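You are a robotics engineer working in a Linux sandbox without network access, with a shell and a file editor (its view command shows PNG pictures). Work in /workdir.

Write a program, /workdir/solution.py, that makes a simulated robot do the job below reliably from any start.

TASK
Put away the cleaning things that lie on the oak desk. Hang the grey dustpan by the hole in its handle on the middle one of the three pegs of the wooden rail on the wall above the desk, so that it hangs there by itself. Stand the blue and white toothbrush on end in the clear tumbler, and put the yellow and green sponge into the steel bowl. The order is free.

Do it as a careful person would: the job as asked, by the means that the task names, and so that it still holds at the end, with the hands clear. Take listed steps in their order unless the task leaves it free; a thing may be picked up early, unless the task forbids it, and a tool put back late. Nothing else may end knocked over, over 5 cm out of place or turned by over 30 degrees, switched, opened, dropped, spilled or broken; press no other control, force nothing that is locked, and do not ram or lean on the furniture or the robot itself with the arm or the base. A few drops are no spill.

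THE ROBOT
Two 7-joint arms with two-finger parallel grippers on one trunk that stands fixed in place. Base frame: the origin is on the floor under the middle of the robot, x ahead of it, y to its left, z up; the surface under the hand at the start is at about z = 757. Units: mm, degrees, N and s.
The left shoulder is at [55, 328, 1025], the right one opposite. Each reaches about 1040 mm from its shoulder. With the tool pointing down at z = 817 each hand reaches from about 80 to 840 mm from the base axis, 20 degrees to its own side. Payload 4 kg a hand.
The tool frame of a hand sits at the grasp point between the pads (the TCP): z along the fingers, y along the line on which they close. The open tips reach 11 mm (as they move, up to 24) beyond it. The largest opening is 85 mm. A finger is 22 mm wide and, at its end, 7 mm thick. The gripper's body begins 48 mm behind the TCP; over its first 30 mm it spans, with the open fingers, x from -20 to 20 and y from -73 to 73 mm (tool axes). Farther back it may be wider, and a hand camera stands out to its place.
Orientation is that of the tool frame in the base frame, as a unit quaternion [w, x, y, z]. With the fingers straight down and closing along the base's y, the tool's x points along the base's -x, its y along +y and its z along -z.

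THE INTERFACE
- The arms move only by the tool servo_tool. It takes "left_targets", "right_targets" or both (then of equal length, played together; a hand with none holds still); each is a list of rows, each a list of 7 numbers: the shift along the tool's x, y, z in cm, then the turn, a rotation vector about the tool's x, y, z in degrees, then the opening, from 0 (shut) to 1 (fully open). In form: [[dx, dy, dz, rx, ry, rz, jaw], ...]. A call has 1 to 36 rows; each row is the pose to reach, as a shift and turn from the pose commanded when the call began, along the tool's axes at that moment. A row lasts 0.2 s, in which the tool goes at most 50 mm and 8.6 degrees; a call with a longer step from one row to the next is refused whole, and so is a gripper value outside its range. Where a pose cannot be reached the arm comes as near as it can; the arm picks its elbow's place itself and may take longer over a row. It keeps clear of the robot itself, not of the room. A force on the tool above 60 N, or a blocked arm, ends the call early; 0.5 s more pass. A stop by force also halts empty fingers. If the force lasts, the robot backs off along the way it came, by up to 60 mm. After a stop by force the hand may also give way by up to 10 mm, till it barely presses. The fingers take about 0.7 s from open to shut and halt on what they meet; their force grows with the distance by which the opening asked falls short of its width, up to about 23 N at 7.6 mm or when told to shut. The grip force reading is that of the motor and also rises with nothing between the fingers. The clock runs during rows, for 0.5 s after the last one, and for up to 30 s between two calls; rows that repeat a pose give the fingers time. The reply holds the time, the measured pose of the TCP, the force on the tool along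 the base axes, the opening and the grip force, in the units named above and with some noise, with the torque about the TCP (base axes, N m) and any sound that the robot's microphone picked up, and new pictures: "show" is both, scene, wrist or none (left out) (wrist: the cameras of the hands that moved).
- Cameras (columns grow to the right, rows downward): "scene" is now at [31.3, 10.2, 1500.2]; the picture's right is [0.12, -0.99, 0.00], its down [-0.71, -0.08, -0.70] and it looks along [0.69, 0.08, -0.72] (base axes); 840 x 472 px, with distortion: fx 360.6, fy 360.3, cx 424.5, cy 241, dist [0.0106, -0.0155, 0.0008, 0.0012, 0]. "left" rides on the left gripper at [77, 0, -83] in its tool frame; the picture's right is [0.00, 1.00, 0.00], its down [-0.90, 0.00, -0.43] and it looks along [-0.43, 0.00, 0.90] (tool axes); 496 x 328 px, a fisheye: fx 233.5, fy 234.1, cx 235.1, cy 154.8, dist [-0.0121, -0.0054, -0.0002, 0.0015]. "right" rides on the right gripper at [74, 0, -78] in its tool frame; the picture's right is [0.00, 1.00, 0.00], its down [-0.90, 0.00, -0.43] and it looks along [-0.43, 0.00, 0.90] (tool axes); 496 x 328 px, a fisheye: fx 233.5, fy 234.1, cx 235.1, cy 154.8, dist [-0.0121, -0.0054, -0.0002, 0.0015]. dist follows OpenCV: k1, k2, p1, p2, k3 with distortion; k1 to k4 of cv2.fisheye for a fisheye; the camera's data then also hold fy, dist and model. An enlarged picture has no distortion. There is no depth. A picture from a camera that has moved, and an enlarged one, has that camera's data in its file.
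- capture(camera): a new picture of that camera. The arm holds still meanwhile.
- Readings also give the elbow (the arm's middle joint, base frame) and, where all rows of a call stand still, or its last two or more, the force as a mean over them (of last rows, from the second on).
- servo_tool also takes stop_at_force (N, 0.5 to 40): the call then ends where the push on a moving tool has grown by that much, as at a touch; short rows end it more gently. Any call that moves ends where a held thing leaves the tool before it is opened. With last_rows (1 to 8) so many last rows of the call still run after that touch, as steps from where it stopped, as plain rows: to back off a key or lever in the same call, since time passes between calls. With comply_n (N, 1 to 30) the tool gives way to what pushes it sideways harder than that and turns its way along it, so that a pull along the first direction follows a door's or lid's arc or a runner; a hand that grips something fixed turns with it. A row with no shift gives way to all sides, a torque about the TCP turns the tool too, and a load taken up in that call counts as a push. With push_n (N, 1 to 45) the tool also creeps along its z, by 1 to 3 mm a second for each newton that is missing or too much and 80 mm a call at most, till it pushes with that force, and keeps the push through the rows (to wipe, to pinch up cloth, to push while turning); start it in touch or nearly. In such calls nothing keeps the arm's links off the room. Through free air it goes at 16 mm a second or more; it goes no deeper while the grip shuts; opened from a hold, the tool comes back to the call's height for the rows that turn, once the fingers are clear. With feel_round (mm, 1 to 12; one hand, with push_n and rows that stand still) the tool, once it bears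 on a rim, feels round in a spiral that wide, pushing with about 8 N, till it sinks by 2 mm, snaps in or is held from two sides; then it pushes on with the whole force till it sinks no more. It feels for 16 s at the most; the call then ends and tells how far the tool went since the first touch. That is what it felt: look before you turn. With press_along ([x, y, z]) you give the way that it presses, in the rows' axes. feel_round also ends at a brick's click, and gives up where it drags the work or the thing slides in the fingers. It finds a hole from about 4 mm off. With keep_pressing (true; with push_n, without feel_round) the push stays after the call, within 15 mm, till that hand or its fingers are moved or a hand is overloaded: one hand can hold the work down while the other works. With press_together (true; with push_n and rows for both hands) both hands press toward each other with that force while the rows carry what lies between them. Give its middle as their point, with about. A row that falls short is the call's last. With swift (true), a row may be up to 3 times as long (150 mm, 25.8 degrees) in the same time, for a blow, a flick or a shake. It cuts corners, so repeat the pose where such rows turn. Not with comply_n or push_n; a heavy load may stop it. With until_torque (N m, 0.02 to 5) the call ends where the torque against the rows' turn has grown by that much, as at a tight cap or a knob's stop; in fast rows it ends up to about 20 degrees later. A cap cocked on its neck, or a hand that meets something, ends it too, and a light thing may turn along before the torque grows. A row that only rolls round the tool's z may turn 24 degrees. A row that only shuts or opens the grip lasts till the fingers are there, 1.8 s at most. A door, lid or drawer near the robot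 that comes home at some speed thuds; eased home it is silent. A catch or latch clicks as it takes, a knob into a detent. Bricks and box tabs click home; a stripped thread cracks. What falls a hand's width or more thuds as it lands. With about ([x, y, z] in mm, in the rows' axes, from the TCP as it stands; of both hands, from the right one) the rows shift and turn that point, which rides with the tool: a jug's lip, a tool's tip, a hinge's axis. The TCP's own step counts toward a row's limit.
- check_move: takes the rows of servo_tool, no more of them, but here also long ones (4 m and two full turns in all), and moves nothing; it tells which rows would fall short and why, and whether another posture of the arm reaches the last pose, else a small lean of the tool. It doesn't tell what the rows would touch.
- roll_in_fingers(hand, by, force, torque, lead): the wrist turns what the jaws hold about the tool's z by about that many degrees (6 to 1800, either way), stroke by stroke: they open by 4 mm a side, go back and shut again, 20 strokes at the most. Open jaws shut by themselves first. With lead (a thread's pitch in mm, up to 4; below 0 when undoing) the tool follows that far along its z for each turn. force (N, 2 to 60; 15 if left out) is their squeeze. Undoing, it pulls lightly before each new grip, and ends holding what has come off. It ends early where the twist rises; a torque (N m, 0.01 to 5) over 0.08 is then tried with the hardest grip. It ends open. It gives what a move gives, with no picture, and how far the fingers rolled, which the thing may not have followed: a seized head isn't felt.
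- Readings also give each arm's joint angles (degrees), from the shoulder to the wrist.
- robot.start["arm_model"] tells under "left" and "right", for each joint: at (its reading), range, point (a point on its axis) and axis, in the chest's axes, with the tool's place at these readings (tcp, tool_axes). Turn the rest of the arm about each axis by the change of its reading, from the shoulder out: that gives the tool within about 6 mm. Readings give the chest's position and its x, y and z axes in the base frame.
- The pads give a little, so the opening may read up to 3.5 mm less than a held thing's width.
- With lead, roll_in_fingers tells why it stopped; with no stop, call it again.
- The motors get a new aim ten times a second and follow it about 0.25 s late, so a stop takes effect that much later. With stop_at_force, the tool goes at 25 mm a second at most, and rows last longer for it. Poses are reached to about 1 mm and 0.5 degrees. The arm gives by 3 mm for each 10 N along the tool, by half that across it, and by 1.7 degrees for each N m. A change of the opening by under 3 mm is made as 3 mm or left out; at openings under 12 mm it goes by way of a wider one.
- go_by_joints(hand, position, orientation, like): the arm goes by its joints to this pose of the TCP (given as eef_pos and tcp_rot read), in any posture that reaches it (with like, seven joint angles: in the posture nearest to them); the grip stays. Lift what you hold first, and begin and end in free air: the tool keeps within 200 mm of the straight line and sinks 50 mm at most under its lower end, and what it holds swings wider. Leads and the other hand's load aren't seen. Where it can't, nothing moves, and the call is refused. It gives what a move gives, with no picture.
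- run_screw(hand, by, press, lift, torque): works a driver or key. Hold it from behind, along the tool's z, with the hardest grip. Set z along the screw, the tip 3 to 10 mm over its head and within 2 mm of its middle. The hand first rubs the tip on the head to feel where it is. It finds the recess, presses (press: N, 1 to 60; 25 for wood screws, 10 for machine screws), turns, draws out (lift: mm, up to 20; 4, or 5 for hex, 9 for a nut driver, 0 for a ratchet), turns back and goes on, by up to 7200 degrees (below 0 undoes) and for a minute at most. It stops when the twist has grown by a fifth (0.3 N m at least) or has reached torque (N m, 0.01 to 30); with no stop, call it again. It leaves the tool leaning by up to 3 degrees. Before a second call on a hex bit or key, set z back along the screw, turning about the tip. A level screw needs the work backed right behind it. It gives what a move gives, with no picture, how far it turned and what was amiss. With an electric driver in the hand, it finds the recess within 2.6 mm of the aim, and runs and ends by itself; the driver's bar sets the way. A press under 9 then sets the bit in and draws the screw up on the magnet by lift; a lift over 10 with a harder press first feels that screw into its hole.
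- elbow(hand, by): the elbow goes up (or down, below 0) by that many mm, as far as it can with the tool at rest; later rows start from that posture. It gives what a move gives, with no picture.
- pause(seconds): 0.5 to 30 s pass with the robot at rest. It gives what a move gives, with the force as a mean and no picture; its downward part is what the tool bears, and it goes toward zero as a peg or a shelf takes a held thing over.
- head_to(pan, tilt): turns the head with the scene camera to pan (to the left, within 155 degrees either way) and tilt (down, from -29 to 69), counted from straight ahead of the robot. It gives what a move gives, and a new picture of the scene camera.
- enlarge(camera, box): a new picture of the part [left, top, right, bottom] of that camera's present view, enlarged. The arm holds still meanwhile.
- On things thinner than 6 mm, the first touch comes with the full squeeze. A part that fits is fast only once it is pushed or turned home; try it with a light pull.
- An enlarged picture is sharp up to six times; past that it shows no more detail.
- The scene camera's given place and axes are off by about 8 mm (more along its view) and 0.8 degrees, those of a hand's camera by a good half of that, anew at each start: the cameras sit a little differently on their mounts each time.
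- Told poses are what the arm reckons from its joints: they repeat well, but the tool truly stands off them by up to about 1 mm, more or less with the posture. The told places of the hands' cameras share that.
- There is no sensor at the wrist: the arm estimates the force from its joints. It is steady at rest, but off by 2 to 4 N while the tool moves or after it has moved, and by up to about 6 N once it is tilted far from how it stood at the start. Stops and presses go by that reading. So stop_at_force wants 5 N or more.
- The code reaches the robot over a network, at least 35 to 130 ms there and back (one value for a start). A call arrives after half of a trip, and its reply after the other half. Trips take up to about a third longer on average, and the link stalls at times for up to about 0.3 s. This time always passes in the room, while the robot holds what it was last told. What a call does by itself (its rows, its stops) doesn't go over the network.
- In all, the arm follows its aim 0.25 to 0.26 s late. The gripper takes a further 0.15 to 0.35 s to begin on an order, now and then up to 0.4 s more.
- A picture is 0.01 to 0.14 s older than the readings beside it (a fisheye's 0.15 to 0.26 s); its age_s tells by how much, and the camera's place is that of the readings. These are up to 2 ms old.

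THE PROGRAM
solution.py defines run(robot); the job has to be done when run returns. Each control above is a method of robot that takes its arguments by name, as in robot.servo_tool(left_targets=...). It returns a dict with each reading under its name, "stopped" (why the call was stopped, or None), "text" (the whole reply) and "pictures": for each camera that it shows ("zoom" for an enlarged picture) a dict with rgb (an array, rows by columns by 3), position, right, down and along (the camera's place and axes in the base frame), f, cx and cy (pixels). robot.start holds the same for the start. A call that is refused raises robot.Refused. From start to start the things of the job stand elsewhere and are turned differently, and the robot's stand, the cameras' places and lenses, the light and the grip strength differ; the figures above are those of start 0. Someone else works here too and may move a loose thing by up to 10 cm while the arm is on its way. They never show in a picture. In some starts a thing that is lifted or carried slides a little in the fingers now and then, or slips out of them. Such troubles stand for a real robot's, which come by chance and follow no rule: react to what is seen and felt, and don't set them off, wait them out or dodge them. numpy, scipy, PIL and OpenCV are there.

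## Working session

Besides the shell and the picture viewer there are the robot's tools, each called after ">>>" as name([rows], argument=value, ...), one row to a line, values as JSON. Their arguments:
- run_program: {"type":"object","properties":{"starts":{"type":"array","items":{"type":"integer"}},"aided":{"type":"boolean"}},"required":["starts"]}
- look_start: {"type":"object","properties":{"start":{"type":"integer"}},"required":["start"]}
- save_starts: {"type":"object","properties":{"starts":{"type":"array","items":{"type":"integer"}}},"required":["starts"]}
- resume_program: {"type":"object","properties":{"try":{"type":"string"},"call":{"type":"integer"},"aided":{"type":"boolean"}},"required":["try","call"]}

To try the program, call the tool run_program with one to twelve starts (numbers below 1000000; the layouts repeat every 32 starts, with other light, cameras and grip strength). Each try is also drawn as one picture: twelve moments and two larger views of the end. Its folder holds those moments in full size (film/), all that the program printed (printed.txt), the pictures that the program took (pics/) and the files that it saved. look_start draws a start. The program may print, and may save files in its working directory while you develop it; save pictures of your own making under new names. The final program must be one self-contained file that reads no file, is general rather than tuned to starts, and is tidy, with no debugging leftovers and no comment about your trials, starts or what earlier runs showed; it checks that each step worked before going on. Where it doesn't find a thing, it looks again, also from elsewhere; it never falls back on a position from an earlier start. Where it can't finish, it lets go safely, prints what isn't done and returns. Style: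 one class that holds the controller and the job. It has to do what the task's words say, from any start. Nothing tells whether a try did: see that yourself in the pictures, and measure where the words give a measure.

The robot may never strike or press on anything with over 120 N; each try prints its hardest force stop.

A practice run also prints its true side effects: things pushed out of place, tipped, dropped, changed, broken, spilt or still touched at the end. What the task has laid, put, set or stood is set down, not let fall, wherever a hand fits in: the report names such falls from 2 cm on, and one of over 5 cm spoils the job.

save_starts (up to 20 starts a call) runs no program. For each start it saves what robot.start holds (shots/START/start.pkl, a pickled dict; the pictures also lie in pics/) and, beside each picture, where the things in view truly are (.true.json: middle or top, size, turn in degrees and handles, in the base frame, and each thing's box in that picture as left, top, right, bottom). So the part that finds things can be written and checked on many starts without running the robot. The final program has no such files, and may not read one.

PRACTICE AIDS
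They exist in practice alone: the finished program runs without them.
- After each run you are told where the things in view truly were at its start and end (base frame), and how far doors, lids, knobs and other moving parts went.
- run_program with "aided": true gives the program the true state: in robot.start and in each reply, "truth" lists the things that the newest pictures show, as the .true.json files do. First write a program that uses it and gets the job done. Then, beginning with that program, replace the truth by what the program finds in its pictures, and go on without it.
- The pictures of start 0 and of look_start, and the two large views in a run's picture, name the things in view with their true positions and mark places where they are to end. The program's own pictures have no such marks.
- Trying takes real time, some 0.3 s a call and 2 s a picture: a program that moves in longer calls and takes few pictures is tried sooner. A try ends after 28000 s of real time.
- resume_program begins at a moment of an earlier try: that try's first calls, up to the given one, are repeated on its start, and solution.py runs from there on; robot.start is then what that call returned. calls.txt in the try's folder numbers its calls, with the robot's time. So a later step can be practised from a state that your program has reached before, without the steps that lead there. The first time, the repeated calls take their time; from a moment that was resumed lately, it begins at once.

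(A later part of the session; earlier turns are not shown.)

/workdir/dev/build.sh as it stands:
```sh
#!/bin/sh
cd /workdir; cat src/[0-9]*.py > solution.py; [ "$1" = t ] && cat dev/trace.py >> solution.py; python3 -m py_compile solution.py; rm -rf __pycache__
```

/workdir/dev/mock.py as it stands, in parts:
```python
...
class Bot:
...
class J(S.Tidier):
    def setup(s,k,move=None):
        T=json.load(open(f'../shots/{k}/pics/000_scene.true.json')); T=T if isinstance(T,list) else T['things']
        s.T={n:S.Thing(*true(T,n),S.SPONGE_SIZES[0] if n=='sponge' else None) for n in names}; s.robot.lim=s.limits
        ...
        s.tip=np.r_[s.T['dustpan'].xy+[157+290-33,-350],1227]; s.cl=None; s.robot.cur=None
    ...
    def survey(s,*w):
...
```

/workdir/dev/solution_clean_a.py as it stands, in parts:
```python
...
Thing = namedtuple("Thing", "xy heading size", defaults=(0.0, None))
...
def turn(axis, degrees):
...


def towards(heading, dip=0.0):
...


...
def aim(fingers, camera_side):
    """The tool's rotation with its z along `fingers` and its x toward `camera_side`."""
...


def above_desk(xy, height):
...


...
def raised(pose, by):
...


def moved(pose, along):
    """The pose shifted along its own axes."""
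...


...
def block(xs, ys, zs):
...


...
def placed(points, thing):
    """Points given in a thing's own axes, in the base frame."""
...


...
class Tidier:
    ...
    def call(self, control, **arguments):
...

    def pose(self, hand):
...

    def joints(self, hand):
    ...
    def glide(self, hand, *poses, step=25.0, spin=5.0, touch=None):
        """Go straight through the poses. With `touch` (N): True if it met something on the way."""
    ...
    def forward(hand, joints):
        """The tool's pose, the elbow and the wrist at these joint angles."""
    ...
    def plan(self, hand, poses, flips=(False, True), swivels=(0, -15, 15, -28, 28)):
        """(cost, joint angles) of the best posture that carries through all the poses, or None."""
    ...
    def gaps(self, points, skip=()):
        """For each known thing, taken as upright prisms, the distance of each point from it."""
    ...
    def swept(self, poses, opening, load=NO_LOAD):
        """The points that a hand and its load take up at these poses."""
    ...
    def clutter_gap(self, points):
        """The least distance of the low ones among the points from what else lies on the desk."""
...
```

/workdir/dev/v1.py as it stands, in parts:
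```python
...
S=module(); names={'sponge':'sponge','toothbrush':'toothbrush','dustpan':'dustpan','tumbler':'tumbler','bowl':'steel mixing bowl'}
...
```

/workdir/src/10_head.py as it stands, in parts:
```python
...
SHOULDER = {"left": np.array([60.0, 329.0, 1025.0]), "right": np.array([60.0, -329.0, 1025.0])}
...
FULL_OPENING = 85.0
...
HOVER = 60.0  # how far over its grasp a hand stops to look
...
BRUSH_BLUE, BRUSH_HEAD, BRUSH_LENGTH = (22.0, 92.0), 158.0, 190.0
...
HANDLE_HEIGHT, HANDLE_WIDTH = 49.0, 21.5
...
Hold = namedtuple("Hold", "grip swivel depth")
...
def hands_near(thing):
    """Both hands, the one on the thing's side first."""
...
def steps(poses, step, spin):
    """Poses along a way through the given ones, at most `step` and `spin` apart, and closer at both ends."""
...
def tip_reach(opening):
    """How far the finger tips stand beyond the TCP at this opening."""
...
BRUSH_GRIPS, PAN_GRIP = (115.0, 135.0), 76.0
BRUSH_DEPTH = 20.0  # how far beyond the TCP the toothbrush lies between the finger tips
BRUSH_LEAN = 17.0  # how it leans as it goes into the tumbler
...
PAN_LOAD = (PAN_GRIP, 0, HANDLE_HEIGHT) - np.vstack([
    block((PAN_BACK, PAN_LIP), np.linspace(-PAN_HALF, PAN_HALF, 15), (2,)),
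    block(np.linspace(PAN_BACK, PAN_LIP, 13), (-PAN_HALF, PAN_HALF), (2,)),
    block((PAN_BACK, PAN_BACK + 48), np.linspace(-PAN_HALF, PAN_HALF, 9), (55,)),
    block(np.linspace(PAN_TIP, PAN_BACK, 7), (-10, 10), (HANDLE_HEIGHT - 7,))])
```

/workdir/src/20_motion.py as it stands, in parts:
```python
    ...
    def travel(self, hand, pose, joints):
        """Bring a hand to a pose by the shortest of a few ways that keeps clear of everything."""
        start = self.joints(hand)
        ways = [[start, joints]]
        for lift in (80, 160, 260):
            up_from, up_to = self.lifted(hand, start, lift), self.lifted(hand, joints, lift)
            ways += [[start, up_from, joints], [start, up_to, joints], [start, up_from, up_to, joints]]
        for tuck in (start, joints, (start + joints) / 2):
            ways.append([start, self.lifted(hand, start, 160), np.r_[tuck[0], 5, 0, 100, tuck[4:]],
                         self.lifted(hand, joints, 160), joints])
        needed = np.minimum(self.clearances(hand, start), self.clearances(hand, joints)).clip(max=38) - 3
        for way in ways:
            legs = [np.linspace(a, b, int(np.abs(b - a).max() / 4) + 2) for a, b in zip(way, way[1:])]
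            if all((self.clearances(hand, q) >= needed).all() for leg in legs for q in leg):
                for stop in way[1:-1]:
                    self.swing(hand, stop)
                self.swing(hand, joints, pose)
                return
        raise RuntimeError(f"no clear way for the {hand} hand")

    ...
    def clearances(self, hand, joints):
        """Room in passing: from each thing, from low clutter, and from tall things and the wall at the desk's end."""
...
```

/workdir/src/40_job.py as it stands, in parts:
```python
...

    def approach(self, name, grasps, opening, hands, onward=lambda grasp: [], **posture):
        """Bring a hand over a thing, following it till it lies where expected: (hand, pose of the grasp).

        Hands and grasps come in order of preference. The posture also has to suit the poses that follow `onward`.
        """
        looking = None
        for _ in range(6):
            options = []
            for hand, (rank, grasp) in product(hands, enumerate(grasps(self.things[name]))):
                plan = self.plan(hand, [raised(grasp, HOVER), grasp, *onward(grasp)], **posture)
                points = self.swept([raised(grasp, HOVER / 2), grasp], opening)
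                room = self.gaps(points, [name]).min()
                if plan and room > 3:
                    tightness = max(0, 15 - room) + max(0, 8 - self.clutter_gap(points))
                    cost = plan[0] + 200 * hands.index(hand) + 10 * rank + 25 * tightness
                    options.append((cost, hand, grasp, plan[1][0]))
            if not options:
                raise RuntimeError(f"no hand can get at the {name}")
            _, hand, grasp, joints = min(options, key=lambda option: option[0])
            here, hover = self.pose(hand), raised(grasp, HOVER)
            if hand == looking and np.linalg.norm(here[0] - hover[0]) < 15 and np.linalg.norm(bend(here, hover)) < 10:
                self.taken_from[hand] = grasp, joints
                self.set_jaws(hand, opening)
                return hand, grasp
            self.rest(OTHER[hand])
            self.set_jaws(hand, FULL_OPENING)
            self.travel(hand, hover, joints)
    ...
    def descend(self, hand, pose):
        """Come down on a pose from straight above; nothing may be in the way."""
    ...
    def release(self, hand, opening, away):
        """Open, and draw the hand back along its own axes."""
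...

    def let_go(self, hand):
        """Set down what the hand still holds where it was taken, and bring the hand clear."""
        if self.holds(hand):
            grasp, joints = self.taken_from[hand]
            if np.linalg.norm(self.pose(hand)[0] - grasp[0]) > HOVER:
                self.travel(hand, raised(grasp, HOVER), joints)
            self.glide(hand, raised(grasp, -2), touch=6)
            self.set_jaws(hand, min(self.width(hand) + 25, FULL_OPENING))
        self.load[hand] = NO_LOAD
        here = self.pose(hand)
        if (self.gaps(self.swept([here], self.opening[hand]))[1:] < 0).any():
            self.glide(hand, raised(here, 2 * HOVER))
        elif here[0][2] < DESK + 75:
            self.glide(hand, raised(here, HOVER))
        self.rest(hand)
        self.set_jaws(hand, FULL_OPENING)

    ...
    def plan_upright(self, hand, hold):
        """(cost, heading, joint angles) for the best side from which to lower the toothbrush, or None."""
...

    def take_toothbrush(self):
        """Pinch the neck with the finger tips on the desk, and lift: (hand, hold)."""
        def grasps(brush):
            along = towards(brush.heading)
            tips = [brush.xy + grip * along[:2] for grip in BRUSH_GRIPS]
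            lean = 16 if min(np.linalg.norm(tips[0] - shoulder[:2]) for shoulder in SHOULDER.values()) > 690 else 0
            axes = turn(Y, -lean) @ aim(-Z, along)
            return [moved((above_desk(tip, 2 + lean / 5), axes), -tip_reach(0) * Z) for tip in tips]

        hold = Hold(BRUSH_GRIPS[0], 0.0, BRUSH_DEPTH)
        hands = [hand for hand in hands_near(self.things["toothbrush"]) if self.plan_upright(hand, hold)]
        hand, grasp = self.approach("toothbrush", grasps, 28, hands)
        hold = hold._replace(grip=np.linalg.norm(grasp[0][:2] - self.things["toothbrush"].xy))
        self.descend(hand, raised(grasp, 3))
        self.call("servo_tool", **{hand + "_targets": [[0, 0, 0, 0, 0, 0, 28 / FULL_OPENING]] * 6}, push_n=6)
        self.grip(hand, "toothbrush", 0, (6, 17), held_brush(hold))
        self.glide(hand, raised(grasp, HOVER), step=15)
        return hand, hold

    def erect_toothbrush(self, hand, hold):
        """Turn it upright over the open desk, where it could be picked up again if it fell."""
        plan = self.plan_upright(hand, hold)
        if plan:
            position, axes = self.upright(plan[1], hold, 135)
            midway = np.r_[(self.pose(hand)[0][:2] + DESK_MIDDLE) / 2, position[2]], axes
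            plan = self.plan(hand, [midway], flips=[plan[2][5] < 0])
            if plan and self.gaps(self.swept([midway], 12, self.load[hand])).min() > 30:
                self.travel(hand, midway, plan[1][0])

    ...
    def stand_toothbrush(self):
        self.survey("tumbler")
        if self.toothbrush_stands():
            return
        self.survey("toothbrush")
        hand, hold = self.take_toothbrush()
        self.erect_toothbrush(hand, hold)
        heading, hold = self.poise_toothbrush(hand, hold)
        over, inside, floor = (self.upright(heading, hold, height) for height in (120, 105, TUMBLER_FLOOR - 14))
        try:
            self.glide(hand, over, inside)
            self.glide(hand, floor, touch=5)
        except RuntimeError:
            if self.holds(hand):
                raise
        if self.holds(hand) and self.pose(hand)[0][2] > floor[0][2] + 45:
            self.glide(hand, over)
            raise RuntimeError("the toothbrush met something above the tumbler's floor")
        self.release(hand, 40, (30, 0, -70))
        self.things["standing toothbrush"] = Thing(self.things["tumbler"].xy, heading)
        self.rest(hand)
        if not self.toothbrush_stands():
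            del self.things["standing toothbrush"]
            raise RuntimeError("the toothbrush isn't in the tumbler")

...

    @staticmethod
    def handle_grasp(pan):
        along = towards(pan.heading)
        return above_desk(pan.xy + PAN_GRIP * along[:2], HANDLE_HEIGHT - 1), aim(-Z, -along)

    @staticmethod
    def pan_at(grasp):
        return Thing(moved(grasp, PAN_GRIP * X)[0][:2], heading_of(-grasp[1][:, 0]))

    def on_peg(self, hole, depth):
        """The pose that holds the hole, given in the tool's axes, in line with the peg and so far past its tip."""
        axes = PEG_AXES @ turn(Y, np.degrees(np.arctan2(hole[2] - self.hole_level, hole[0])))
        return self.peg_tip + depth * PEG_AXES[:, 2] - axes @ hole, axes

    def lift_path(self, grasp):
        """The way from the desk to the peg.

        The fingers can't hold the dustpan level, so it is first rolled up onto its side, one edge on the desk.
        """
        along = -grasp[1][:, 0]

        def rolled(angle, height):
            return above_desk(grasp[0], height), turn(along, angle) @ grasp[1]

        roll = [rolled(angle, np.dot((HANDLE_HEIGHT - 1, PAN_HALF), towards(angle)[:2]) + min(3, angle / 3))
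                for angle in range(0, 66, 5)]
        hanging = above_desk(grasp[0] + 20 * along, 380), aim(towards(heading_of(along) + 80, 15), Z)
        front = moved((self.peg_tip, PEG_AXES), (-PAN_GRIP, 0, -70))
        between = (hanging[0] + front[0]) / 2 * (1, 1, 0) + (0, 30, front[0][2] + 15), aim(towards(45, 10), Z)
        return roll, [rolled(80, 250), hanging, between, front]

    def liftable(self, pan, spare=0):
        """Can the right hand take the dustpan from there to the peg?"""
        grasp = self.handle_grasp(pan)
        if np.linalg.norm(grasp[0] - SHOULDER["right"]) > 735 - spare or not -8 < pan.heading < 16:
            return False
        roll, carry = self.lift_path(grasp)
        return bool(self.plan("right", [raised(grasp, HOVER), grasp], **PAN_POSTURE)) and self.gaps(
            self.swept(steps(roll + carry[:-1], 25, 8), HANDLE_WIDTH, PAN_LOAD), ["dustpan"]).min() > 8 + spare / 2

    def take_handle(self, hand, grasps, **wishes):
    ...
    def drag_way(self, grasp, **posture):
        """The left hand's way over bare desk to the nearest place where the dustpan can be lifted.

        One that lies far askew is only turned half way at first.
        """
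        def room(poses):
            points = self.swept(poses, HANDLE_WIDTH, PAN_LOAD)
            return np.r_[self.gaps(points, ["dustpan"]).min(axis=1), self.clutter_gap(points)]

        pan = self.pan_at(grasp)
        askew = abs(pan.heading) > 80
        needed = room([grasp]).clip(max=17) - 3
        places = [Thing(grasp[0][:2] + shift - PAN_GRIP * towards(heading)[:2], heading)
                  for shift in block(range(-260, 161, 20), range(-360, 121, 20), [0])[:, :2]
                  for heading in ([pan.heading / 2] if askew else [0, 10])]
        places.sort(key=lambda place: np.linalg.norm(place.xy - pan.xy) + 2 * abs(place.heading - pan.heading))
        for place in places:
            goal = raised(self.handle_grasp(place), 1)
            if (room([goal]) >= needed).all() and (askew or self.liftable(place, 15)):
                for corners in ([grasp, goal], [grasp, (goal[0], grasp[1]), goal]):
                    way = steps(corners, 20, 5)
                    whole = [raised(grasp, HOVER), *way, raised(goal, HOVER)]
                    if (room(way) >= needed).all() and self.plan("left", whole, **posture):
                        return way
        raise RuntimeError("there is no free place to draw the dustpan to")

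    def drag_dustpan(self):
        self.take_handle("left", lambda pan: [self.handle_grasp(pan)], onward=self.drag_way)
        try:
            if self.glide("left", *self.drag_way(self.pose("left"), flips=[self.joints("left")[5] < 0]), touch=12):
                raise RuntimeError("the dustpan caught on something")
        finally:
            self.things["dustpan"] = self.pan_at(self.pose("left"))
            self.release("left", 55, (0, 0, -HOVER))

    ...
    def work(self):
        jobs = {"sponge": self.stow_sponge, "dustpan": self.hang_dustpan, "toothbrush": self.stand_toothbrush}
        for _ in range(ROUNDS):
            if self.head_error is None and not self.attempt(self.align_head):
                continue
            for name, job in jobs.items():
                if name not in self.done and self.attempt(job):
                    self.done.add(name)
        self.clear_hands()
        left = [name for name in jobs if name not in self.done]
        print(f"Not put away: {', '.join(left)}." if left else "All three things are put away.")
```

View /workdir/dev/v.png

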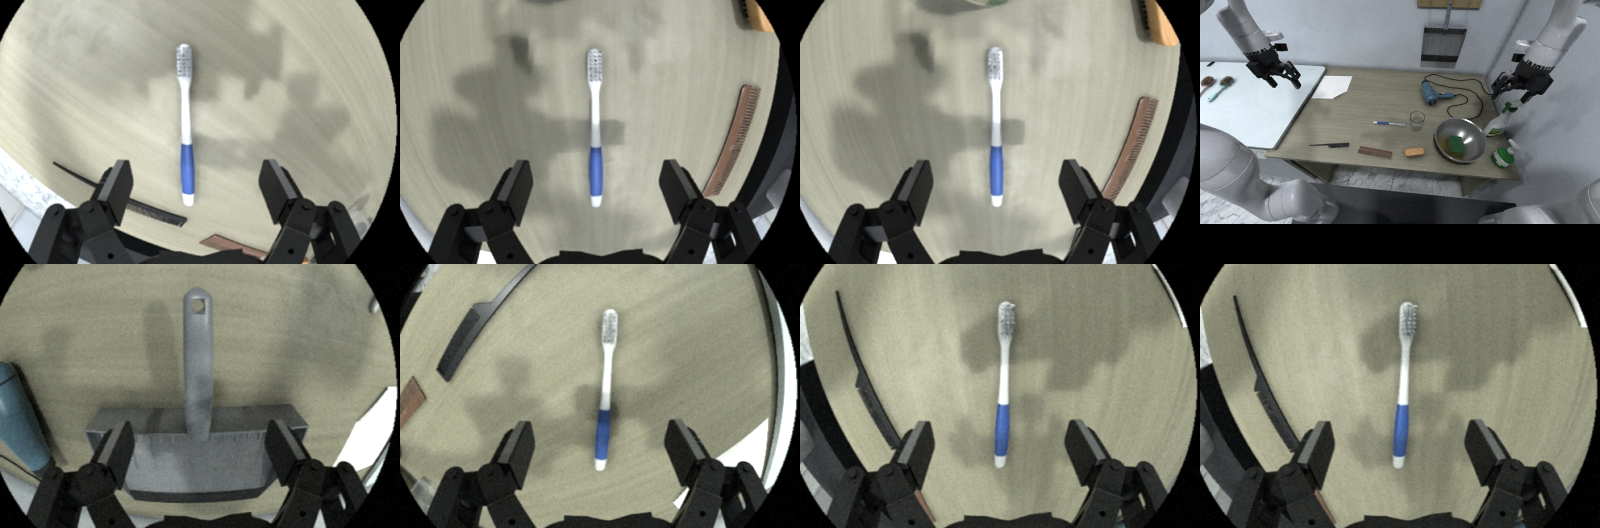

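```bash
cd /workdir/dev && cat > cover.py <<'E'
from mock import *
rng=np.random.default_rng(0)
def pinch(b,g,side=1,lean=0):
    al=S.towards(b.heading); ax=S.aim(-Z,side*al)@S.turn(Y,lean)
    return S.moved((S.above_desk(b.xy+g*al[:2],2+abs(lean)/5),ax),-24*Z)
def ok(j,gs,o):
    for g in gs:
        if j.gaps(j.swept([S.raised(g,30),g],o),['toothbrush']).min()>3 and any(j.plan(h,[S.raised(g,60),g]) for h in('left','right')): return True
    return False
R=[]
for k in (0,5,8,13,15,20):
    b=Bot(k); j=J(b); j.setup(k); j.things={n:j.T[n] for n in('bowl','tumbler')}; j.wall=j.tip[0]-20
    n=0
    while n<60:
        mid=j.T['tumbler'].xy+rng.uniform(-260,260,2); h=rng.uniform(-180,180); br=S.Thing(mid-95*S.towards(h)[:2],h)
        P=S.placed(S.block(np.linspace(0,190,20),[0],[5]),br)
        if P[:,0].min()<j.tip[0]-690 or np.linalg.norm(P[:,:2]-j.T['tumbler'].xy,axis=1).min()<40 or np.linalg.norm(P[:,:2]-j.T['bowl'].xy,axis=1).min()<85: continue
        n+=1
        a=ok(j,[pinch(br,g) for g in(115,135)],28)
        a2=a or ok(j,[pinch(br,g,-1) for g in(115,135)],28)
        v=a or ok(j,[pinch(br,g,s) for g in(80,45,115,150,15,175) for s in(1,-1)],28)
        l=v or ok(j,[pinch(br,g,s,le) for le in(20,-20) for g in(80,45,115,150,15,175) for s in(1,-1)],28)
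        p=a or ok(j,[(S.above_desk(br.xy+g*S.towards(h)[:2],12+24),S.aim(-Z,S.towards(hh))) for g in(60,25,100,140) for hh in range(0,360,45)],0)
        R.append((a,a2,v,l,p))
print('neck pinch, either side, any pinch, leaned too, press',np.mean(R,axis=0))
E
time python3 cover.py
```

```text
neck pinch, either side, any pinch, leaned too, press [0.8 0.8 1.  1.  1. ]
real	0m7.722s
user	0m7.338s
sys	0m0.553s
```

```bash
cd /workdir/dev && sed -i "s/np.mean(R,axis=0))/np.round(np.mean(R,axis=0),3).tolist())/" cover.py && python3 cover.py
```

```text
neck pinch, either side, any pinch, leaned too, press [0.781, 0.806, 0.958, 0.978, 0.975]
```

```bash
cd /workdir && cp -r src dev/src_a && (cd dev && python3 mock.py > mock_a.txt 2>&1; grep -c "All three" mock_a.txt) && python3 - <<'E'
p='src/40_job.py'
s=open(p).read()
def rep(a,b):
    global s
    assert s.count(a)==1,(s.count(a),a)
    s=s.replace(a,b)
rep('''    def approach(self, name, grasps, opening, hands, onward=lambda grasp: [], **posture):
        """Bring a hand over a thing, following it till it lies where expected: (hand, pose of the grasp).

        Hands and grasps come in order of preference. The posture also has to suit the poses that follow `onward`.
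        """
        looking = None
        for _ in range(6):''','''    def approach(self, name, grasps, opening, hands, onward=lambda grasp: [], make_room=None, **posture):
        """Bring a hand over a thing, following it till it lies where expected: (hand, pose of the grasp).

        Hands and grasps come in order of preference. The posture also has to suit the poses that follow `onward`.
        Where no grasp fits, `make_room` is called.
        """
        looking = None
        for _ in range(6):''')
rep('''            if not options:
                raise RuntimeError(f"no hand can get at the {name}")
''','''            if not options and make_room:
                make_room()
                looking = None
                continue
            if not options:
                raise RuntimeError(f"no hand can get at the {name}")
''')
rep('''    def let_go(self, hand):''','''    def clear_way(self, hand, name, grasp, load, goals, suits, **posture):
        """The way over bare desk from a grasp to the first of the goals (place, pose) whose place suits."""
        def room(poses):
            points = self.swept(poses, HANDLE_WIDTH, load)
            return np.r_[self.gaps(points, [name]).min(axis=1), self.clutter_gap(points)]

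        needed = room([grasp]).clip(max=17) - 3
        for place, goal in goals:
            if (room([goal]) >= needed).all() and suits(place):
                for corners in ([grasp, goal], [grasp, (goal[0], grasp[1]), goal]):
                    way = steps(corners, 20, 5)
                    whole = [raised(grasp, HOVER), *way, raised(goal, HOVER)]
                    if (room(way) >= needed).all() and self.plan(hand, whole, **posture):
                        return way
        raise RuntimeError(f"there is no free place to draw the {name} to")

    def let_go(self, hand):''')
a=s.index('    def take_toothbrush(self):'); b=s.index('    def erect_toothbrush')
s=s[:a]+'''    @staticmethod
    def pinch(brush, grip, side=1, lean=np.eye(3)):
        """The pose with the finger tips on the desk, `grip` from the toothbrush's foot."""
        along = towards(brush.heading)
        axes = lean @ aim(-Z, side * along)
        tips = above_desk(brush.xy + grip * along[:2], 2 + 11 * np.hypot(*axes[:2, 2]))
        return moved((tips, axes), -tip_reach(0) * Z)

    def pinch_toothbrush(self, grasps, hands, **wishes):
        """Feel for the desk with the finger tips and shut them: (hand, the toothbrush as it lay)."""
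        hand, grasp = self.approach("toothbrush", grasps, BRUSH_OPENING, hands, **wishes)
        brush = self.things["toothbrush"]
        self.descend(hand, raised(grasp, 3))
        rows = [[0, 0, 0, 0, 0, 0, BRUSH_OPENING / FULL_OPENING]] * 6
        self.call("servo_tool", **{hand + "_targets": rows}, push_n=6)
        load = (placed(block(np.linspace(0, BRUSH_LENGTH, 10), [0], [6]), brush) - grasp[0]) @ grasp[1]
        self.grip(hand, "toothbrush", 0, (6, 17), load)
        return hand, brush

    def drag_toothbrush(self, takers):
        """Pinch it wherever the fingers get at it, and draw it to where one of the takers has room at its neck."""
        def grasps(brush):
            across = towards(brush.heading + 90)
            return [self.pinch(brush, grip, side, lean)
                    for lean in (np.eye(3), turn(across, 20), turn(across, -20), turn(Y, -16))
                    for grip in (80, 45, 115, 150, 15) for side in (1, -1)]

        def roomy(place):
            neck = self.pinch(place, BRUSH_GRIPS[0])
            points = self.swept([neck], BRUSH_OPENING)
            return min(self.gaps(points).min(), self.clutter_gap(points)) > 25 and any(
                np.linalg.norm(neck[0] - SHOULDER[taker]) < 710 and self.plan(taker, [raised(neck, HOVER), neck])
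                for taker in takers)

        hand, brush = self.pinch_toothbrush(grasps, hands_near(self.things["toothbrush"]))
        start = raised(self.pose(hand), 5)
        goals = [(brush._replace(xy=brush.xy + shift[:2]), (start[0] + shift, start[1]))
                 for shift in sorted(block(range(-240, 241, 20), range(-240, 241, 20), [0]), key=np.linalg.norm)]
        way = self.clear_way(hand, "toothbrush", start, self.load[hand], goals, roomy, flips=[self.joints(hand)[5] < 0])
        try:
            if self.glide(hand, start, *way, touch=12):
                raise RuntimeError("the toothbrush caught on something")
        finally:
            self.things["toothbrush"] = brush._replace(xy=brush.xy + (self.pose(hand)[0] - start[0])[:2])
            self.release(hand, BRUSH_OPENING, HOVER * start[1][2])

    def take_toothbrush(self):
        """Pinch its neck and lift it: (hand, hold)."""
        hold = Hold(BRUSH_GRIPS[0], 0.0, BRUSH_DEPTH)
        hands = [hand for hand in hands_near(self.things["toothbrush"]) if self.plan_upright(hand, hold)]
        if not hands:
            raise RuntimeError("no hand can get at the tumbler")
        hand, brush = self.pinch_toothbrush(lambda brush: [self.pinch(brush, grip) for grip in BRUSH_GRIPS], hands,
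                                            make_room=lambda: self.drag_toothbrush(hands))
        grasp = self.taken_from[hand][0]
        self.glide(hand, raised(grasp, HOVER), step=15)
        return hand, hold._replace(grip=np.linalg.norm(grasp[0][:2] - brush.xy))

'''+s[b:]
a=s.index('''        def room(poses):
            points = self.swept(poses, HANDLE_WIDTH, PAN_LOAD)'''); b=s.index('    def drag_dustpan')
s=s[:a]+'''        pan = self.pan_at(grasp)
        askew = abs(pan.heading) > 80
        places = [Thing(grasp[0][:2] + shift - PAN_GRIP * towards(heading)[:2], heading)
                  for shift in block(range(-260, 161, 20), range(-360, 121, 20), [0])[:, :2]
                  for heading in ([pan.heading / 2] if askew else [0, 10])]
        places.sort(key=lambda place: np.linalg.norm(place.xy - pan.xy) + 2 * abs(place.heading - pan.heading))
        goals = ((place, raised(self.handle_grasp(place), 1)) for place in places)
        return self.clear_way("left", "dustpan", grasp, PAN_LOAD, goals,
                              lambda place: askew or self.liftable(place, 15), **posture)

'''+s[b:]
open(p,'w').write(s)
p='src/10_head.py'
s=open(p).read()
rep('''BRUSH_DEPTH = 20.0''','''BRUSH_OPENING = 28.0
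BRUSH_DEPTH = 20.0''')
open(p,'w').write(s)
E
sh dev/build.sh; head -12 dev/v1.py; cd dev; python3 mock.py > mock_b.txt 2>&1; grep -c "All three" mock_b.txt; diff <(sed -E 's/ [0-9.]+s / /' mock_a.txt) <(sed -E 's/ [0-9.]+s / /' mock_b.txt) | head -20
```

```text
32
from off import *
import time
S=module(); names={'sponge':'sponge','toothbrush':'toothbrush','dustpan':'dustpan','tumbler':'tumbler','bowl':'steel mixing bowl'}
def oak_of(c):
    ch=S.make_chart(S.make_view(c),np.array([590,50.]),np.array([310,400.]),10,0); ok=ch.light>np.log(30); return np.array([np.median(ch.red[ok]),np.median(ch.blue[ok])])
def true(T,n):
    for t in T:
        if t['name']==names[n]:
            c=np.array(t['centre'][:2]); y=t.get('yaw',0)
            if n=='sponge':
                k=np.array(t['corners'])[:,:2]; y=S.heading_of(max((k[1]-k[0],k[2]-k[1]),key=np.linalg.norm))
            return c-S.towards(y)[:2]*{'dustpan':157,'toothbrush':95}.get(n,0),y
32
```

```bash
cd /workdir && python3 - <<'E'
p='src/40_job.py'
s=open(p).read()
a='''                room = self.gaps(points, [name]).min()
'''
b='''                room = self.gaps(np.vstack([points, self.swept([raised(grasp, HOVER)], FULL_OPENING)]), [name]).min()
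'''
assert s.count(a)==1
open(p,'w').write(s.replace(a,b))
E
sh dev/build.sh; cd dev; cat > mock3.py <<'E'
from mock import *
seed=int(sys.argv[1]); rng=np.random.default_rng(seed)
class B3(Bot):
    def go_by_joints(s,hand,position,orientation,like):
        j=s.j; qs=np.linspace(s.q[hand],like,40)
        c=[j.gaps(j.swept([j.forward(hand,q)[0]],j.opening[hand]),['toothbrush','standing toothbrush'])[1:].min() for q in qs]
        if min(c)<min(c[0],c[-1],20)-1 or min(c)<10: s.log.append('graze %.0f(%.0f,%.0f)'%(min(c),c[0],c[-1]))
        s.t+=np.abs(s.q[hand]-like).max()/20+1; s.q[hand]=np.array(like); return s.rep()
class J3(J):
    def drag_toothbrush(s,t):
        a=s.things['toothbrush']; t0=time.time(); super().drag_toothbrush(t); b=s.things['toothbrush']
        s.robot.log.append('DRAG %s lean%.0f %.1fs'%((b.xy-a.xy).round(),np.degrees(np.arccos(-s.pose('left')[1][2,2])),time.time()-t0)); s.T['toothbrush']=b
n=0
while n<12:
    k=rng.integers(32); b=B3(k); j=J3(b); b.j=j; j.setup(k); j.survey(); j.wall=j.tip[0]-20
    for nme in ('sponge','dustpan'): del j.things[nme]; j.done.add(nme)
    far=rng.random()<0.25
    mid=j.T['tumbler'].xy+rng.uniform(-200,200,2) if not far else np.array([rng.uniform(760,860),rng.uniform(100,500)]); h=rng.uniform(-180,180); br=S.Thing(mid-95*S.towards(h)[:2],h)
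    P=S.placed(S.block(np.linspace(0,190,20),[0],[5]),br)
    if j.clutter_gap(P)<8 or np.linalg.norm(P[:,:2]-j.T['tumbler'].xy,axis=1).min()<40 or np.linalg.norm(P[:,:2]-j.T['bowl'].xy,axis=1).min()<85: continue
    g0=j.pinch(br,115)
    if not far and j.gaps(j.swept([g0],28),['toothbrush']).min()>12: continue
    n+=1; j.T['toothbrush']=br; print(k,(mid-j.T['tumbler'].xy).round() if not far else ('far',mid.round()),round(h),end=' '); 
    import io,contextlib
    f=io.StringIO()
    with contextlib.redirect_stdout(f): j.work()
    print(f.getvalue().replace('\n',' ').replace('All three things are put away.','OK'),*b.log,flush=True)
E
for i in 1 2 3 4; do python3 mock3.py $i > m3_$i.txt 2>&1 & done; python3 mock.py > mock_b.txt 2>&1; wait; diff <(sed -E 's/ [0-9.]+s / /' mock_a.txt) <(sed -E 's/ [0-9.]+s / /' mock_b.txt) | head -20; cat m3_*.txt | cut -c1-200
```

```text
Traceback (most recent call last):
  File "/workdir/dev/mock3.py", line 15, in <module>
    k=rng.integers(32); b=B3(k); j=J3(b); b.j=j; j.setup(k); j.survey(); j.wall=j.tip[0]-20
                                                             ~~~~~~~~^^
  File "/workdir/dev/mock.py", line 39, in survey
    d=s.done; s.done=set() if s.cl is None else d; r=super().survey(*w); s.done=d; s.cl=s.cl or s.clutter; s.clutter=s.cl; s.robot.cur=w[0] if w else 'dustpan'; return r
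                                                     ~~~~~~~~~~~~~~^^^^
  File "sol", line 809, in survey
  File "sol", line 639, in rest
  File "sol", line 618, in travel
  File "sol", line 590, in swing
  File "sol", line 540, in call
  File "/workdir/dev/mock3.py", line 6, in go_by_joints
    c=[j.gaps(j.swept([j.forward(hand,q)[0]],j.opening[hand]),['toothbrush','standing toothbrush'])[1:].min() for q in qs]
       ~~~~~~~~~~~~~~~~~~~~~~~~~~~~~~~~~~~~~~~~~~~~~~~~~~~~~~~~~~~~~~~~~~~~~~~~~~~~~~~~~~~~~~~~~~~~~~~~~~~~^^
ValueError: zero-size array to reduction operation minimum which has no identity
Traceback (most recent call last):
  File "/workdir/dev/mock3.py", line 15, in <module>
    k=rng.integers(32); b=B3(k); j=J3(b); b.j=j; j.setup(k); j.survey(); j.wall=j.tip[0]-20
                                                             ~~~~~~~~^^
  File "/workdir/dev/mock.py", line 39, in survey
    d=s.done; s.done=set() if s.cl is None else d; r=super().survey(*w); s.done=d; s.cl=s.cl or s.clutter; s.clutter=s.cl; s.robot.cur=w[0] if w else 'dustpan'; return r
                                                     ~~~~~~~~~~~~~~^^^^
  File "sol", line 809, in survey
  File "sol", line 639, in rest
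  File "sol", line 618, in travel
  File "sol", line 590, in swing
  File "sol", line 540, in call
  File "/workdir/dev/mock3.py", line 6, in go_by_joints
    c=[j.gaps(j.swept([j.forward(hand,q)[0]],j.opening[hand]),['toothbrush','standing toothbrush'])[1:].min() for q in qs]
       ~~~~~~~~~~~~~~~~~~~~~~~~~~~~~~~~~~~~~~~~~~~~~~~~~~~~~~~~~~~~~~~~~~~~~~~~~~~~~~~~~~~~~~~~~~~~~~~~~~~~^^
ValueError: zero-size array to reduction operation minimum which has no identity
Traceback (most recent call last):
  File "/workdir/dev/mock3.py", line 15, in <module>
    k=rng.integers(32); b=B3(k); j=J3(b); b.j=j; j.setup(k); j.survey(); j.wall=j.tip[0]-20
                                                             ~~~~~~~~^^
  File "/workdir/dev/mock.py", line 39, in survey
    d=s.done; s.done=set() if s.cl is None else d; r=super().survey(*w); s.done=d; s.cl=s.cl or s.clutter; s.clutter=s.cl; s.robot.cur=w[0] if w else 'dustpan'; return r
                                                     ~~~~~~~~~~~~~~^^^^
  File "sol", line 809, in survey
  File "sol", line 639, in rest
  File "sol", line 618, in travel
  File "sol", line 590, in swing
  File "sol", line 540, in call
  File "/workdir/dev/mock3.py", line 6, in go_by_joints
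    c=[j.gaps(j.swept([j.forward(hand,q)[0]],j.opening[hand]),['toothbrush','standing toothbrush'])[1:].min() for q in qs]
       ~~~~~~~~~~~~~~~~~~~~~~~~~~~~~~~~~~~~~~~~~~~~~~~~~~~~~~~~~~~~~~~~~~~~~~~~~~~~~~~~~~~~~~~~~~~~~~~~~~~~^^
ValueError: zero-size array to reduction operation minimum which has no identity
Traceback (most recent call last):
  File "/workdir/dev/mock3.py", line 15, in <module>
    k=rng.integers(32); b=B3(k); j=J3(b); b.j=j; j.setup(k); j.survey(); j.wall=j.tip[0]-20
                                                             ~~~~~~~~^^
  File "/workdir/dev/mock.py", line 39, in survey
    d=s.done; s.done=set() if s.cl is None else d; r=super().survey(*w); s.done=d; s.cl=s.cl or s.clutter; s.clutter=s.cl; s.robot.cur=w[0] if w else 'dustpan'; return r
                                                     ~~~~~~~~~~~~~~^^^^
  File "sol", line 809, in survey
  File "sol", line 639, in rest
  File "sol", line 618, in travel
  File "sol", line 590, in swing
  File "sol", line 540, in call
  File "/workdir/dev/mock3.py", line 6, in go_by_joints
    c=[j.gaps(j.swept([j.forward(hand,q)[0]],j.opening[hand]),['toothbrush','standing toothbrush'])[1:].min() for q in qs]
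       ~~~~~~~~~~~~~~~~~~~~~~~~~~~~~~~~~~~~~~~~~~~~~~~~~~~~~~~~~~~~~~~~~~~~~~~~~~~~~~~~~~~~~~~~~~~~~~~~~~~~^^
ValueError: zero-size array to reduction operation minimum which has no identity
```

```bash
cd /workdir/dev; sed -i "s/\[1:\].min() for q/[1:].min(initial=999) for q/" mock3.py; for i in 1 2 3 4; do python3 mock3.py $i > m3_$i.txt 2>&1 & done; wait; cat m3_*.txt | cut -c1-190 | head -70
```

```text
0 [ -19. -146.] -35 OK  tr DRAG [60. -0.] lean0 2.4s tr
29 ('far', array([857., 306.])) -138 OK  tl DRAG [-120.    0.] lean20 1.1s tl
8 [111.  45.] 150 OK  tr
/workdir/dev/mock3.py:12: RuntimeWarning: invalid value encountered in arccos
  s.robot.log.append('DRAG %s lean%.0f %.1fs'%((b.xy-a.xy).round(),np.degrees(np.arccos(-s.pose('left')[1][2,2])),time.time()-t0)); s.T['toothbrush']=b
18 [ 101. -141.] 115 OK  tr DRAG [40. 20.] leannan 1.2s tr
11 [  36. -190.] 62 stand_toothbrush: no hand can get at the toothbrush Not put away: toothbrush. 
1 ('far', array([800., 102.])) -86 OK  tl DRAG [-120.   20.] lean16 1.7s tl
23 [-63.  17.] -109 OK  tl DRAG [-60.  40.] lean0 1.7s tl
24 ('far', array([786., 129.])) -87 OK  tl DRAG [-100.   -0.] lean20 1.7s tl
4 ('far', array([788., 226.])) -67 OK  tl DRAG [-80.  -0.] lean0 1.4s tl
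24 ('far', array([809., 185.])) -132 OK  tl DRAG [-80.  40.] lean20 1.1s tl
16 ('far', array([856., 261.])) -74 stand_toothbrush: no hand can get at the toothbrush Not put away: toothbrush. 
20 ('far', array([833., 175.])) -39 stand_toothbrush: there is no free place to draw the toothbrush to Not put away: toothbrush.  tl
12 ('far', array([795., 304.])) 141 OK  tl
18 ('far', array([770., 181.])) 138 OK  tl
14 [ 37. 106.] -33 OK  tl
12 ('far', array([777., 172.])) 37 OK  tl DRAG [-80.  20.] lean0 1.5s tl
5 ('far', array([843., 140.])) -18 OK  tl DRAG [-160.   20.] lean20 1.9s tl
24 ('far', array([829., 322.])) -165 OK  tl DRAG [-100.   -0.] lean0 0.6s tl
25 [ 114. -195.] -73 OK  tr DRAG [40.  0.] lean0 1.7s tr
9 ('far', array([843., 144.])) -159 OK  tl DRAG [-120.   20.] lean20 1.3s tl
/workdir/dev/mock3.py:12: RuntimeWarning: invalid value encountered in arccos
  s.robot.log.append('DRAG %s lean%.0f %.1fs'%((b.xy-a.xy).round(),np.degrees(np.arccos(-s.pose('left')[1][2,2])),time.time()-t0)); s.T['toothbrush']=b
16 [ -73. -180.] -40 OK  tr DRAG [40. -0.] leannan 1.6s tr
31 [   9. -197.] -127 OK  tr DRAG [ 80. -20.] leannan 2.6s tr
30 [-79.  45.] -77 OK  tl DRAG [-40.  40.] lean0 2.0s tl
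1 [-46. -21.] 110 OK  graze -0(342,5) tr DRAG [-40.  80.] lean0 1.3s tr
25 ('far', array([840., 333.])) -146 OK  tl DRAG [-100.    0.] lean20 1.7s tl
6 ('far', array([831., 250.])) -147 OK  tl DRAG [-100.   -0.] lean20 1.3s tl
7 [  89. -113.] 119 OK  tr DRAG [ 40. -20.] lean0 1.7s tr
20 [ 25. -40.] 41 stand_toothbrush: there is no free place to draw the toothbrush to Not put away: toothbrush.  graze 8(244,12) tr graze 10(12,133)
/workdir/dev/mock3.py:12: RuntimeWarning: invalid value encountered in arccos
  s.robot.log.append('DRAG %s lean%.0f %.1fs'%((b.xy-a.xy).round(),np.degrees(np.arccos(-s.pose('left')[1][2,2])),time.time()-t0)); s.T['toothbrush']=b
18 [49. 43.] 169 OK  tr DRAG [20. 80.] leannan 1.9s tr
19 [-178.  -52.] -149 stand_toothbrush: there is no free place to draw the toothbrush to Not put away: toothbrush.  tr
9 ('far', array([814., 382.])) -161 OK  tl
19 [ 14. 110.] -38 OK  tl DRAG [-0. 40.] lean0 2.2s tl
4 ('far', array([813., 182.])) 87 OK  tl DRAG [-100.   -0.] lean16 1.3s tl
17 [-95.  29.] -66 OK  tl DRAG [-40.  20.] lean0 1.5s tl
15 [  33. -158.] -21 OK  tr
12 [ 66. -67.] -109 OK  tl
5 ('far', array([810., 297.])) 0 OK  tl DRAG [-120.    0.] lean0 1.5s tl
2 [-50. -61.] 170 stand_toothbrush: no hand can get at the toothbrush Not put away: toothbrush. 
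4 [ 123. -157.] -39 OK  tr
25 [11. 82.] -148 OK  tl DRAG [ 0. 60.] lean0 1.7s tl
17 ('far', array([775., 378.])) -64 OK  tl DRAG [-60.   0.] lean0 0.6s tl
24 [-83. -34.] 147 stand_toothbrush: no clear way for the right hand Not put away: toothbrush.  tr
5 [129.  52.] -177 OK  tr DRAG [-0. 40.] lean0 1.1s tr
28 [  -6. -155.] 143 stand_toothbrush: there is no free place to draw the toothbrush to Not put away: toothbrush.  tr
29 ('far', array([839., 134.])) 158 OK  tl DRAG [-120.    0.] lean20 1.7s tl
24 ('far', array([856., 193.])) 13 OK  tl DRAG [-160.   20.] lean20 2.0s tl
23 [-72. -52.] -79 OK  graze 8(500,9) tl DRAG [-60. 120.] lean20 1.6s tl
24 ('far', array([857., 167.])) 122 OK  tl DRAG [-140.   -0.] lean20 0.7s tl
```

```bash
cd /workdir && python3 - <<'E'
p='src/20_motion.py'
s=open(p).read()
def rep(a,b):
    global s
    assert s.count(a)==1,(s.count(a),a)
    s=s.replace(a,b)
rep('''        """Bring a hand to a pose by the shortest of a few ways that keeps clear of everything."""
        start = self.joints(hand)
''','''        """Bring a hand to a pose by the shortest of a few ways that keeps clear of everything.

        From and to a tight spot it prefers a way on which the room grows with the distance.
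        """
        def clear(q, growth):
            needed = np.minimum(*[room + growth * np.abs(q - end).max() for end, room in ends])
            return (self.clearances(hand, q) >= needed.clip(max=38) - 3).all()

        start = self.joints(hand)
        ends = [(q, self.clearances(hand, q)) for q in (start, joints)]
''')
rep('''        needed = np.minimum(self.clearances(hand, start), self.clearances(hand, joints)).clip(max=38) - 3
        for way in ways:
            legs = [np.linspace(a, b, int(np.abs(b - a).max() / 4) + 2) for a, b in zip(way, way[1:])]
            if all((self.clearances(hand, q) >= needed).all() for leg in legs for q in leg):
''','''        for growth, way in product((0.7, 0), ways):
            legs = [np.linspace(a, b, int(np.abs(b - a).max() / 2) + 2) for a, b in zip(way, way[1:])]
            if all(clear(q, growth) for leg in legs for q in leg):
''')
open(p,'w').write(s)
E
sh dev/build.sh; cd dev; sed -i 's/np.arccos(-s.pose(.left.)\[1\]\[2,2\])/np.arccos(min(1,-s.pose("left")[1][2,2],-s.pose("right")[1][2,2]))/' mock3.py; for i in 1 2 3 4; do python3 mock3.py $i > m3_$i.txt 2>&1 & done; python3 mock.py > mock_b.txt 2>&1; wait; diff <(sed -E 's/ [0-9.]+s / /' mock_a.txt) <(sed -E 's/ [0-9.]+s / /' mock_b.txt) | grep '^[<>]' | cut -c1-170| head -40; grep -h "graze\|Not put" m3_*.txt | cut -c1-190 | head -70
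```

```text
<    t173 (115, 105, 59) sr dl drag [-40. -40.] h0 dr tr [387 283 923] [ 488  171 1008] [487   5 993]
>    t175 (115, 105, 59) sr dl drag [-40. -40.] h0 dr tr [387 283 923] [ 488  171 1088] [ 488  171 1008] [487   5 993]
<    t177 (115, -120, 62) sr dl drag [-40. -40.] h0 dr tl [501 411 923] [ 546  235 1008] [ 507 -103  993]
>    t180 (115, -120, 62) sr dl drag [-40. -40.] h0 dr tl [501 411 923] [ 546  235 1008] [ 507 -103  993]
<    t158 (115, -120, 46) sr dl drag [-40. -40.] h0 dr tl [378 351 923] [ 484  205 1008] [394 -47 993]
>    t160 (115, -120, 46) sr dl drag [-40. -40.] h0 dr tl [378 351 923] [ 484  205 1088] [ 484  205 1008] [394 -47 993]
<    t168 (135, -105, 80) sr dl drag [-120.    0.] h0 dr tl [ 492  185 1027] [ 563   -5 1012]
>    t172 (135, -105, 80) sr dl drag [-120.    0.] h0 dr tl [394 309 923] [ 492  185 1027] [ 563   -5 1012]
<    t145 (115, -135, 43) sr dr tl [332 387 923] [ 461  224 1008] [390 -93 993]
>    t151 (115, -135, 43) sr dr tl [332 387 923] [ 461  224 1088] [ 461  224 1008] [390 -93 993]
<    t163 (115, -120, 58) sr dl drag [-60. -60.] h0 dr tl [463 435 923] [ 527  247 1008] [498 -52 993]
>    t165 (115, -120, 58) sr dl drag [-60. -60.] h0 dr tl [463 435 923] [ 527  247 1008] [498 -52 993]
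<    t145 (115, -120, 59) sr dr tl [438 357 923] [ 514  209 1008] [ 452 -157  993]
>    t150 (115, -120, 59) sr dr tl [438 357 923] [ 514  209 1008] [ 452 -157  993]
<    t175 (115, -105, 70) sr dl drag [-120.    0.] h0 dr tl [440 325 923] [ 515  192 1008] [584  11 993]
>    t177 (115, -105, 70) sr dl drag [-120.    0.] h0 dr tl [440 325 923] [ 515  192 1008] [584  11 993]
<    t188 (115, -105, 67) sr dl drag [-40. -40.] h0 dr tl [482 410 923] [ 536  235 1008] [544 -34 993]
>    t190 (115, -105, 67) sr dl drag [-40. -40.] h0 dr tl [482 410 923] [ 536  235 1008] [544 -34 993]
<    t183 (115, -120, 53) sr dl drag [-60. -60.] h0 dr tl [478 478 923] [ 534  269 1008] [477 -32 993]
>    t187 (115, -120, 53) sr dl drag [-60. -60.] h0 dr tl [478 478 923] [ 534  269 1008] [ 534  269 1088] [477 -32 993]
<    t159 (115, -120, 44) sr dl drag [-40. -40.] h0 dr tl [ 390  -42 1073] [390 -42 993]
>    t161 (115, -120, 44) sr dl drag [-40. -40.] h0 dr tl [454 495 923] [ 390  -42 1073] [390 -42 993]
<    t173 (115, -120, 57) sr dl drag [-60. -60.] h0 dr tl [495 416 923] [ 543  238 1008] [508 -29 993]
>    t176 (115, -120, 57) sr dl drag [-60. -60.] h0 dr tl [495 416 923] [ 543  238 1008] [508 -29 993]
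<    t169 (115, 105, 66) sr dl drag [-80.   0.] h0 dr tr [435 220 923] [ 512  140 1008] [526  12 993]
>    t171 (115, 105, 66) sr dl drag [-80.   0.] h0 dr tr [435 220 923] [ 512  140 1088] [ 512  140 1008] [526  12 993]
<    t180 (115, -105, 69) sr dl drag [-100.  -20.] h0 dr tl [564 489 923] [ 577  274 1008] [571 -14 993]
>    t182 (115, -105, 69) sr dl drag [-100.  -20.] h0 dr tl [564 489 923] [ 577  274 1008] [571 -14 993]
<    t161 (115, -105, 68) sr dr tl [406 359 923] [ 498  209 1008] [551 -66 993]
>    t165 (115, -105, 68) sr dr tl [406 359 923] [ 498  209 1008] [551 -66 993]
<    t165 (115, -105, 65) sr dl drag [-80.   0.] h0 dr tl [473 405 923] [ 532  232 1008] [521   7 993]
>    t166 (115, -105, 65) sr dl drag [-80.   0.] h0 dr tl [473 405 923] [ 532  232 1088] [ 532  232 1008] [521   7 993]
<    t168 (115, -120, 52) sr dl drag [-60. -60.] h0 dr tl [442 541 923] [ 516  301 1008] [475  30 993]
>    t170 (115, -120, 52) sr dl drag [-60. -60.] h0 dr tl [442 541 923] [ 516  301 1008] [ 516  301 1088] [475  30 993]
<    t185 (115, -105, 70) sr dl drag [-40. -40.] h0 dr tl [399 326 923] [ 495  193 1008] [566 -74 993]
>    t188 (115, -105, 70) sr dl drag [-40. -40.] h0 dr tl [399 326 923] [ 495  193 1008] [566 -74 993]
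<    t167 (115, -120, 62) sr dl drag [-40. -40.] h0 dr tl [443 294 923] [ 516  177 1008] [534 -66 993]
>    t169 (115, -120, 62) sr dl drag [-40. -40.] h0 dr tl [443 294 923] [ 516  177 1008] [534 -66 993]
<    t166 (115, 120, 47) sr dl drag [-40. -40.] h0 dr tr [460 256 883] [ 525  158 1008] [442 -43 993]
>    t175 (115, 120, 47) sr dl drag [-40. -40.] h0 dr tr [460 256 883] [ 525  158 1088] [ 525  158 1008] [ 525  158 1088] [442 -43 993]
11 [  36. -190.] 62 stand_toothbrush: no hand can get at the toothbrush Not put away: toothbrush. 
16 ('far', array([856., 261.])) -74 stand_toothbrush: no hand can get at the toothbrush Not put away: toothbrush. 
20 ('far', array([833., 175.])) -39 stand_toothbrush: there is no free place to draw the toothbrush to Not put away: toothbrush.  tl
1 [-46. -21.] 110 OK  graze 5(67,5) tr DRAG [-40.  80.] lean20 2.6s tr
20 [ 25. -40.] 41 stand_toothbrush: there is no free place to draw the toothbrush to Not put away: toothbrush.  graze 9(146,12) tr
19 [-178.  -52.] -149 stand_toothbrush: there is no free place to draw the toothbrush to Not put away: toothbrush.  tr
2 [-50. -61.] 170 stand_toothbrush: no hand can get at the toothbrush Not put away: toothbrush. 
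24 [-83. -34.] 147 stand_toothbrush: no clear way for the right hand Not put away: toothbrush.  tr
28 [  -6. -155.] 143 stand_toothbrush: there is no free place to draw the toothbrush to Not put away: toothbrush.  tr
23 [-72. -52.] -79 OK  graze 7(68,9) tl DRAG [-60. 120.] lean20 2.2s tl
```

```bash
cd /workdir && python3 - <<'E'
p='src/20_motion.py'
s=open(p).read()
def rep(a,b):
    global s
    assert s.count(a)==1,(s.count(a),a)
    s=s.replace(a,b)
rep('''            needed = np.minimum(*[room + growth * np.abs(q - end).max() for end, room in ends])
''','''            needed = np.minimum(*[np.maximum(room, (room + growth * np.abs(q - end).max()).clip(max=20))
                                  for end, room in ends])
''')
rep("product((0.7, 0), ways)","product((0.5, 0), ways)")
open(p,'w').write(s)
E
sh dev/build.sh; cd dev; for i in 1 2 3 4; do python3 mock3.py $i > m3_$i.txt 2>&1 & done; python3 mock.py > mock_b.txt 2>&1; wait; diff <(sed -E 's/ [0-9.]+s / /;s/t[0-9]+ //' mock_a.txt) <(sed -E 's/ [0-9.]+s / /;s/t[0-9]+ //' mock_b.txt) | grep '^[<>]' | cut -c1-170| head -14;  paste <(grep -o ' t[0-9]\+' mock_a.txt) <(grep -o ' t[0-9]\+' mock_b.txt) | tr -d 't' | awk '{printf "%d ", $2-$1}'; echo; grep -h "graze" m3_*.txt | cut -c1-190 | head -70; grep -c OK m3_*.txt
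```

```text
<    (135, -105, 80) sr dl drag [-120.    0.] h0 dr tl [ 492  185 1027] [ 563   -5 1012]
>    (135, -105, 80) sr dl drag [-120.    0.] h0 dr tl [394 309 923] [ 492  185 1027] [ 563   -5 1012]
<    (115, 120, 47) sr dl drag [-40. -40.] h0 dr tr [460 256 883] [ 525  158 1008] [442 -43 993]
>    (115, 120, 47) sr dl drag [-40. -40.] h0 dr tr [460 256 883] [ 525  158 1088] [ 525  158 1008] [442 -43 993]
0 3 0 4 0 5 2 5 0 2 2 3 0 0 0 3 3 2 0 4 2 2 3 0 2 0 7 2 0 2 3 2 
1 [-46. -21.] 110 OK  graze 5(67,5) tr DRAG [-40.  80.] lean20 3.2s tr
20 [ 25. -40.] 41 stand_toothbrush: there is no free place to draw the toothbrush to Not put away: toothbrush.  graze 9(146,12) tr
23 [-72. -52.] -79 OK  graze 7(68,9) tl DRAG [-60. 120.] lean20 2.6s tl
m3_1.txt:9
m3_2.txt:12
m3_3.txt:10
m3_4.txt:9
```

```bash
cd /workdir && sh dev/build.sh && awk 'length>120{print FNR": "length}' solution.py; sh dev/build.sh t; sed -i 's/^DONE_ = .*/DONE_ = ["sponge", "dustpan"]; WALL_ = 930/' solution.py; grep -n "^DONE_" solution.py
```

```text
1342:DONE_ = ["sponge", "dustpan"]; WALL_ = 930
```

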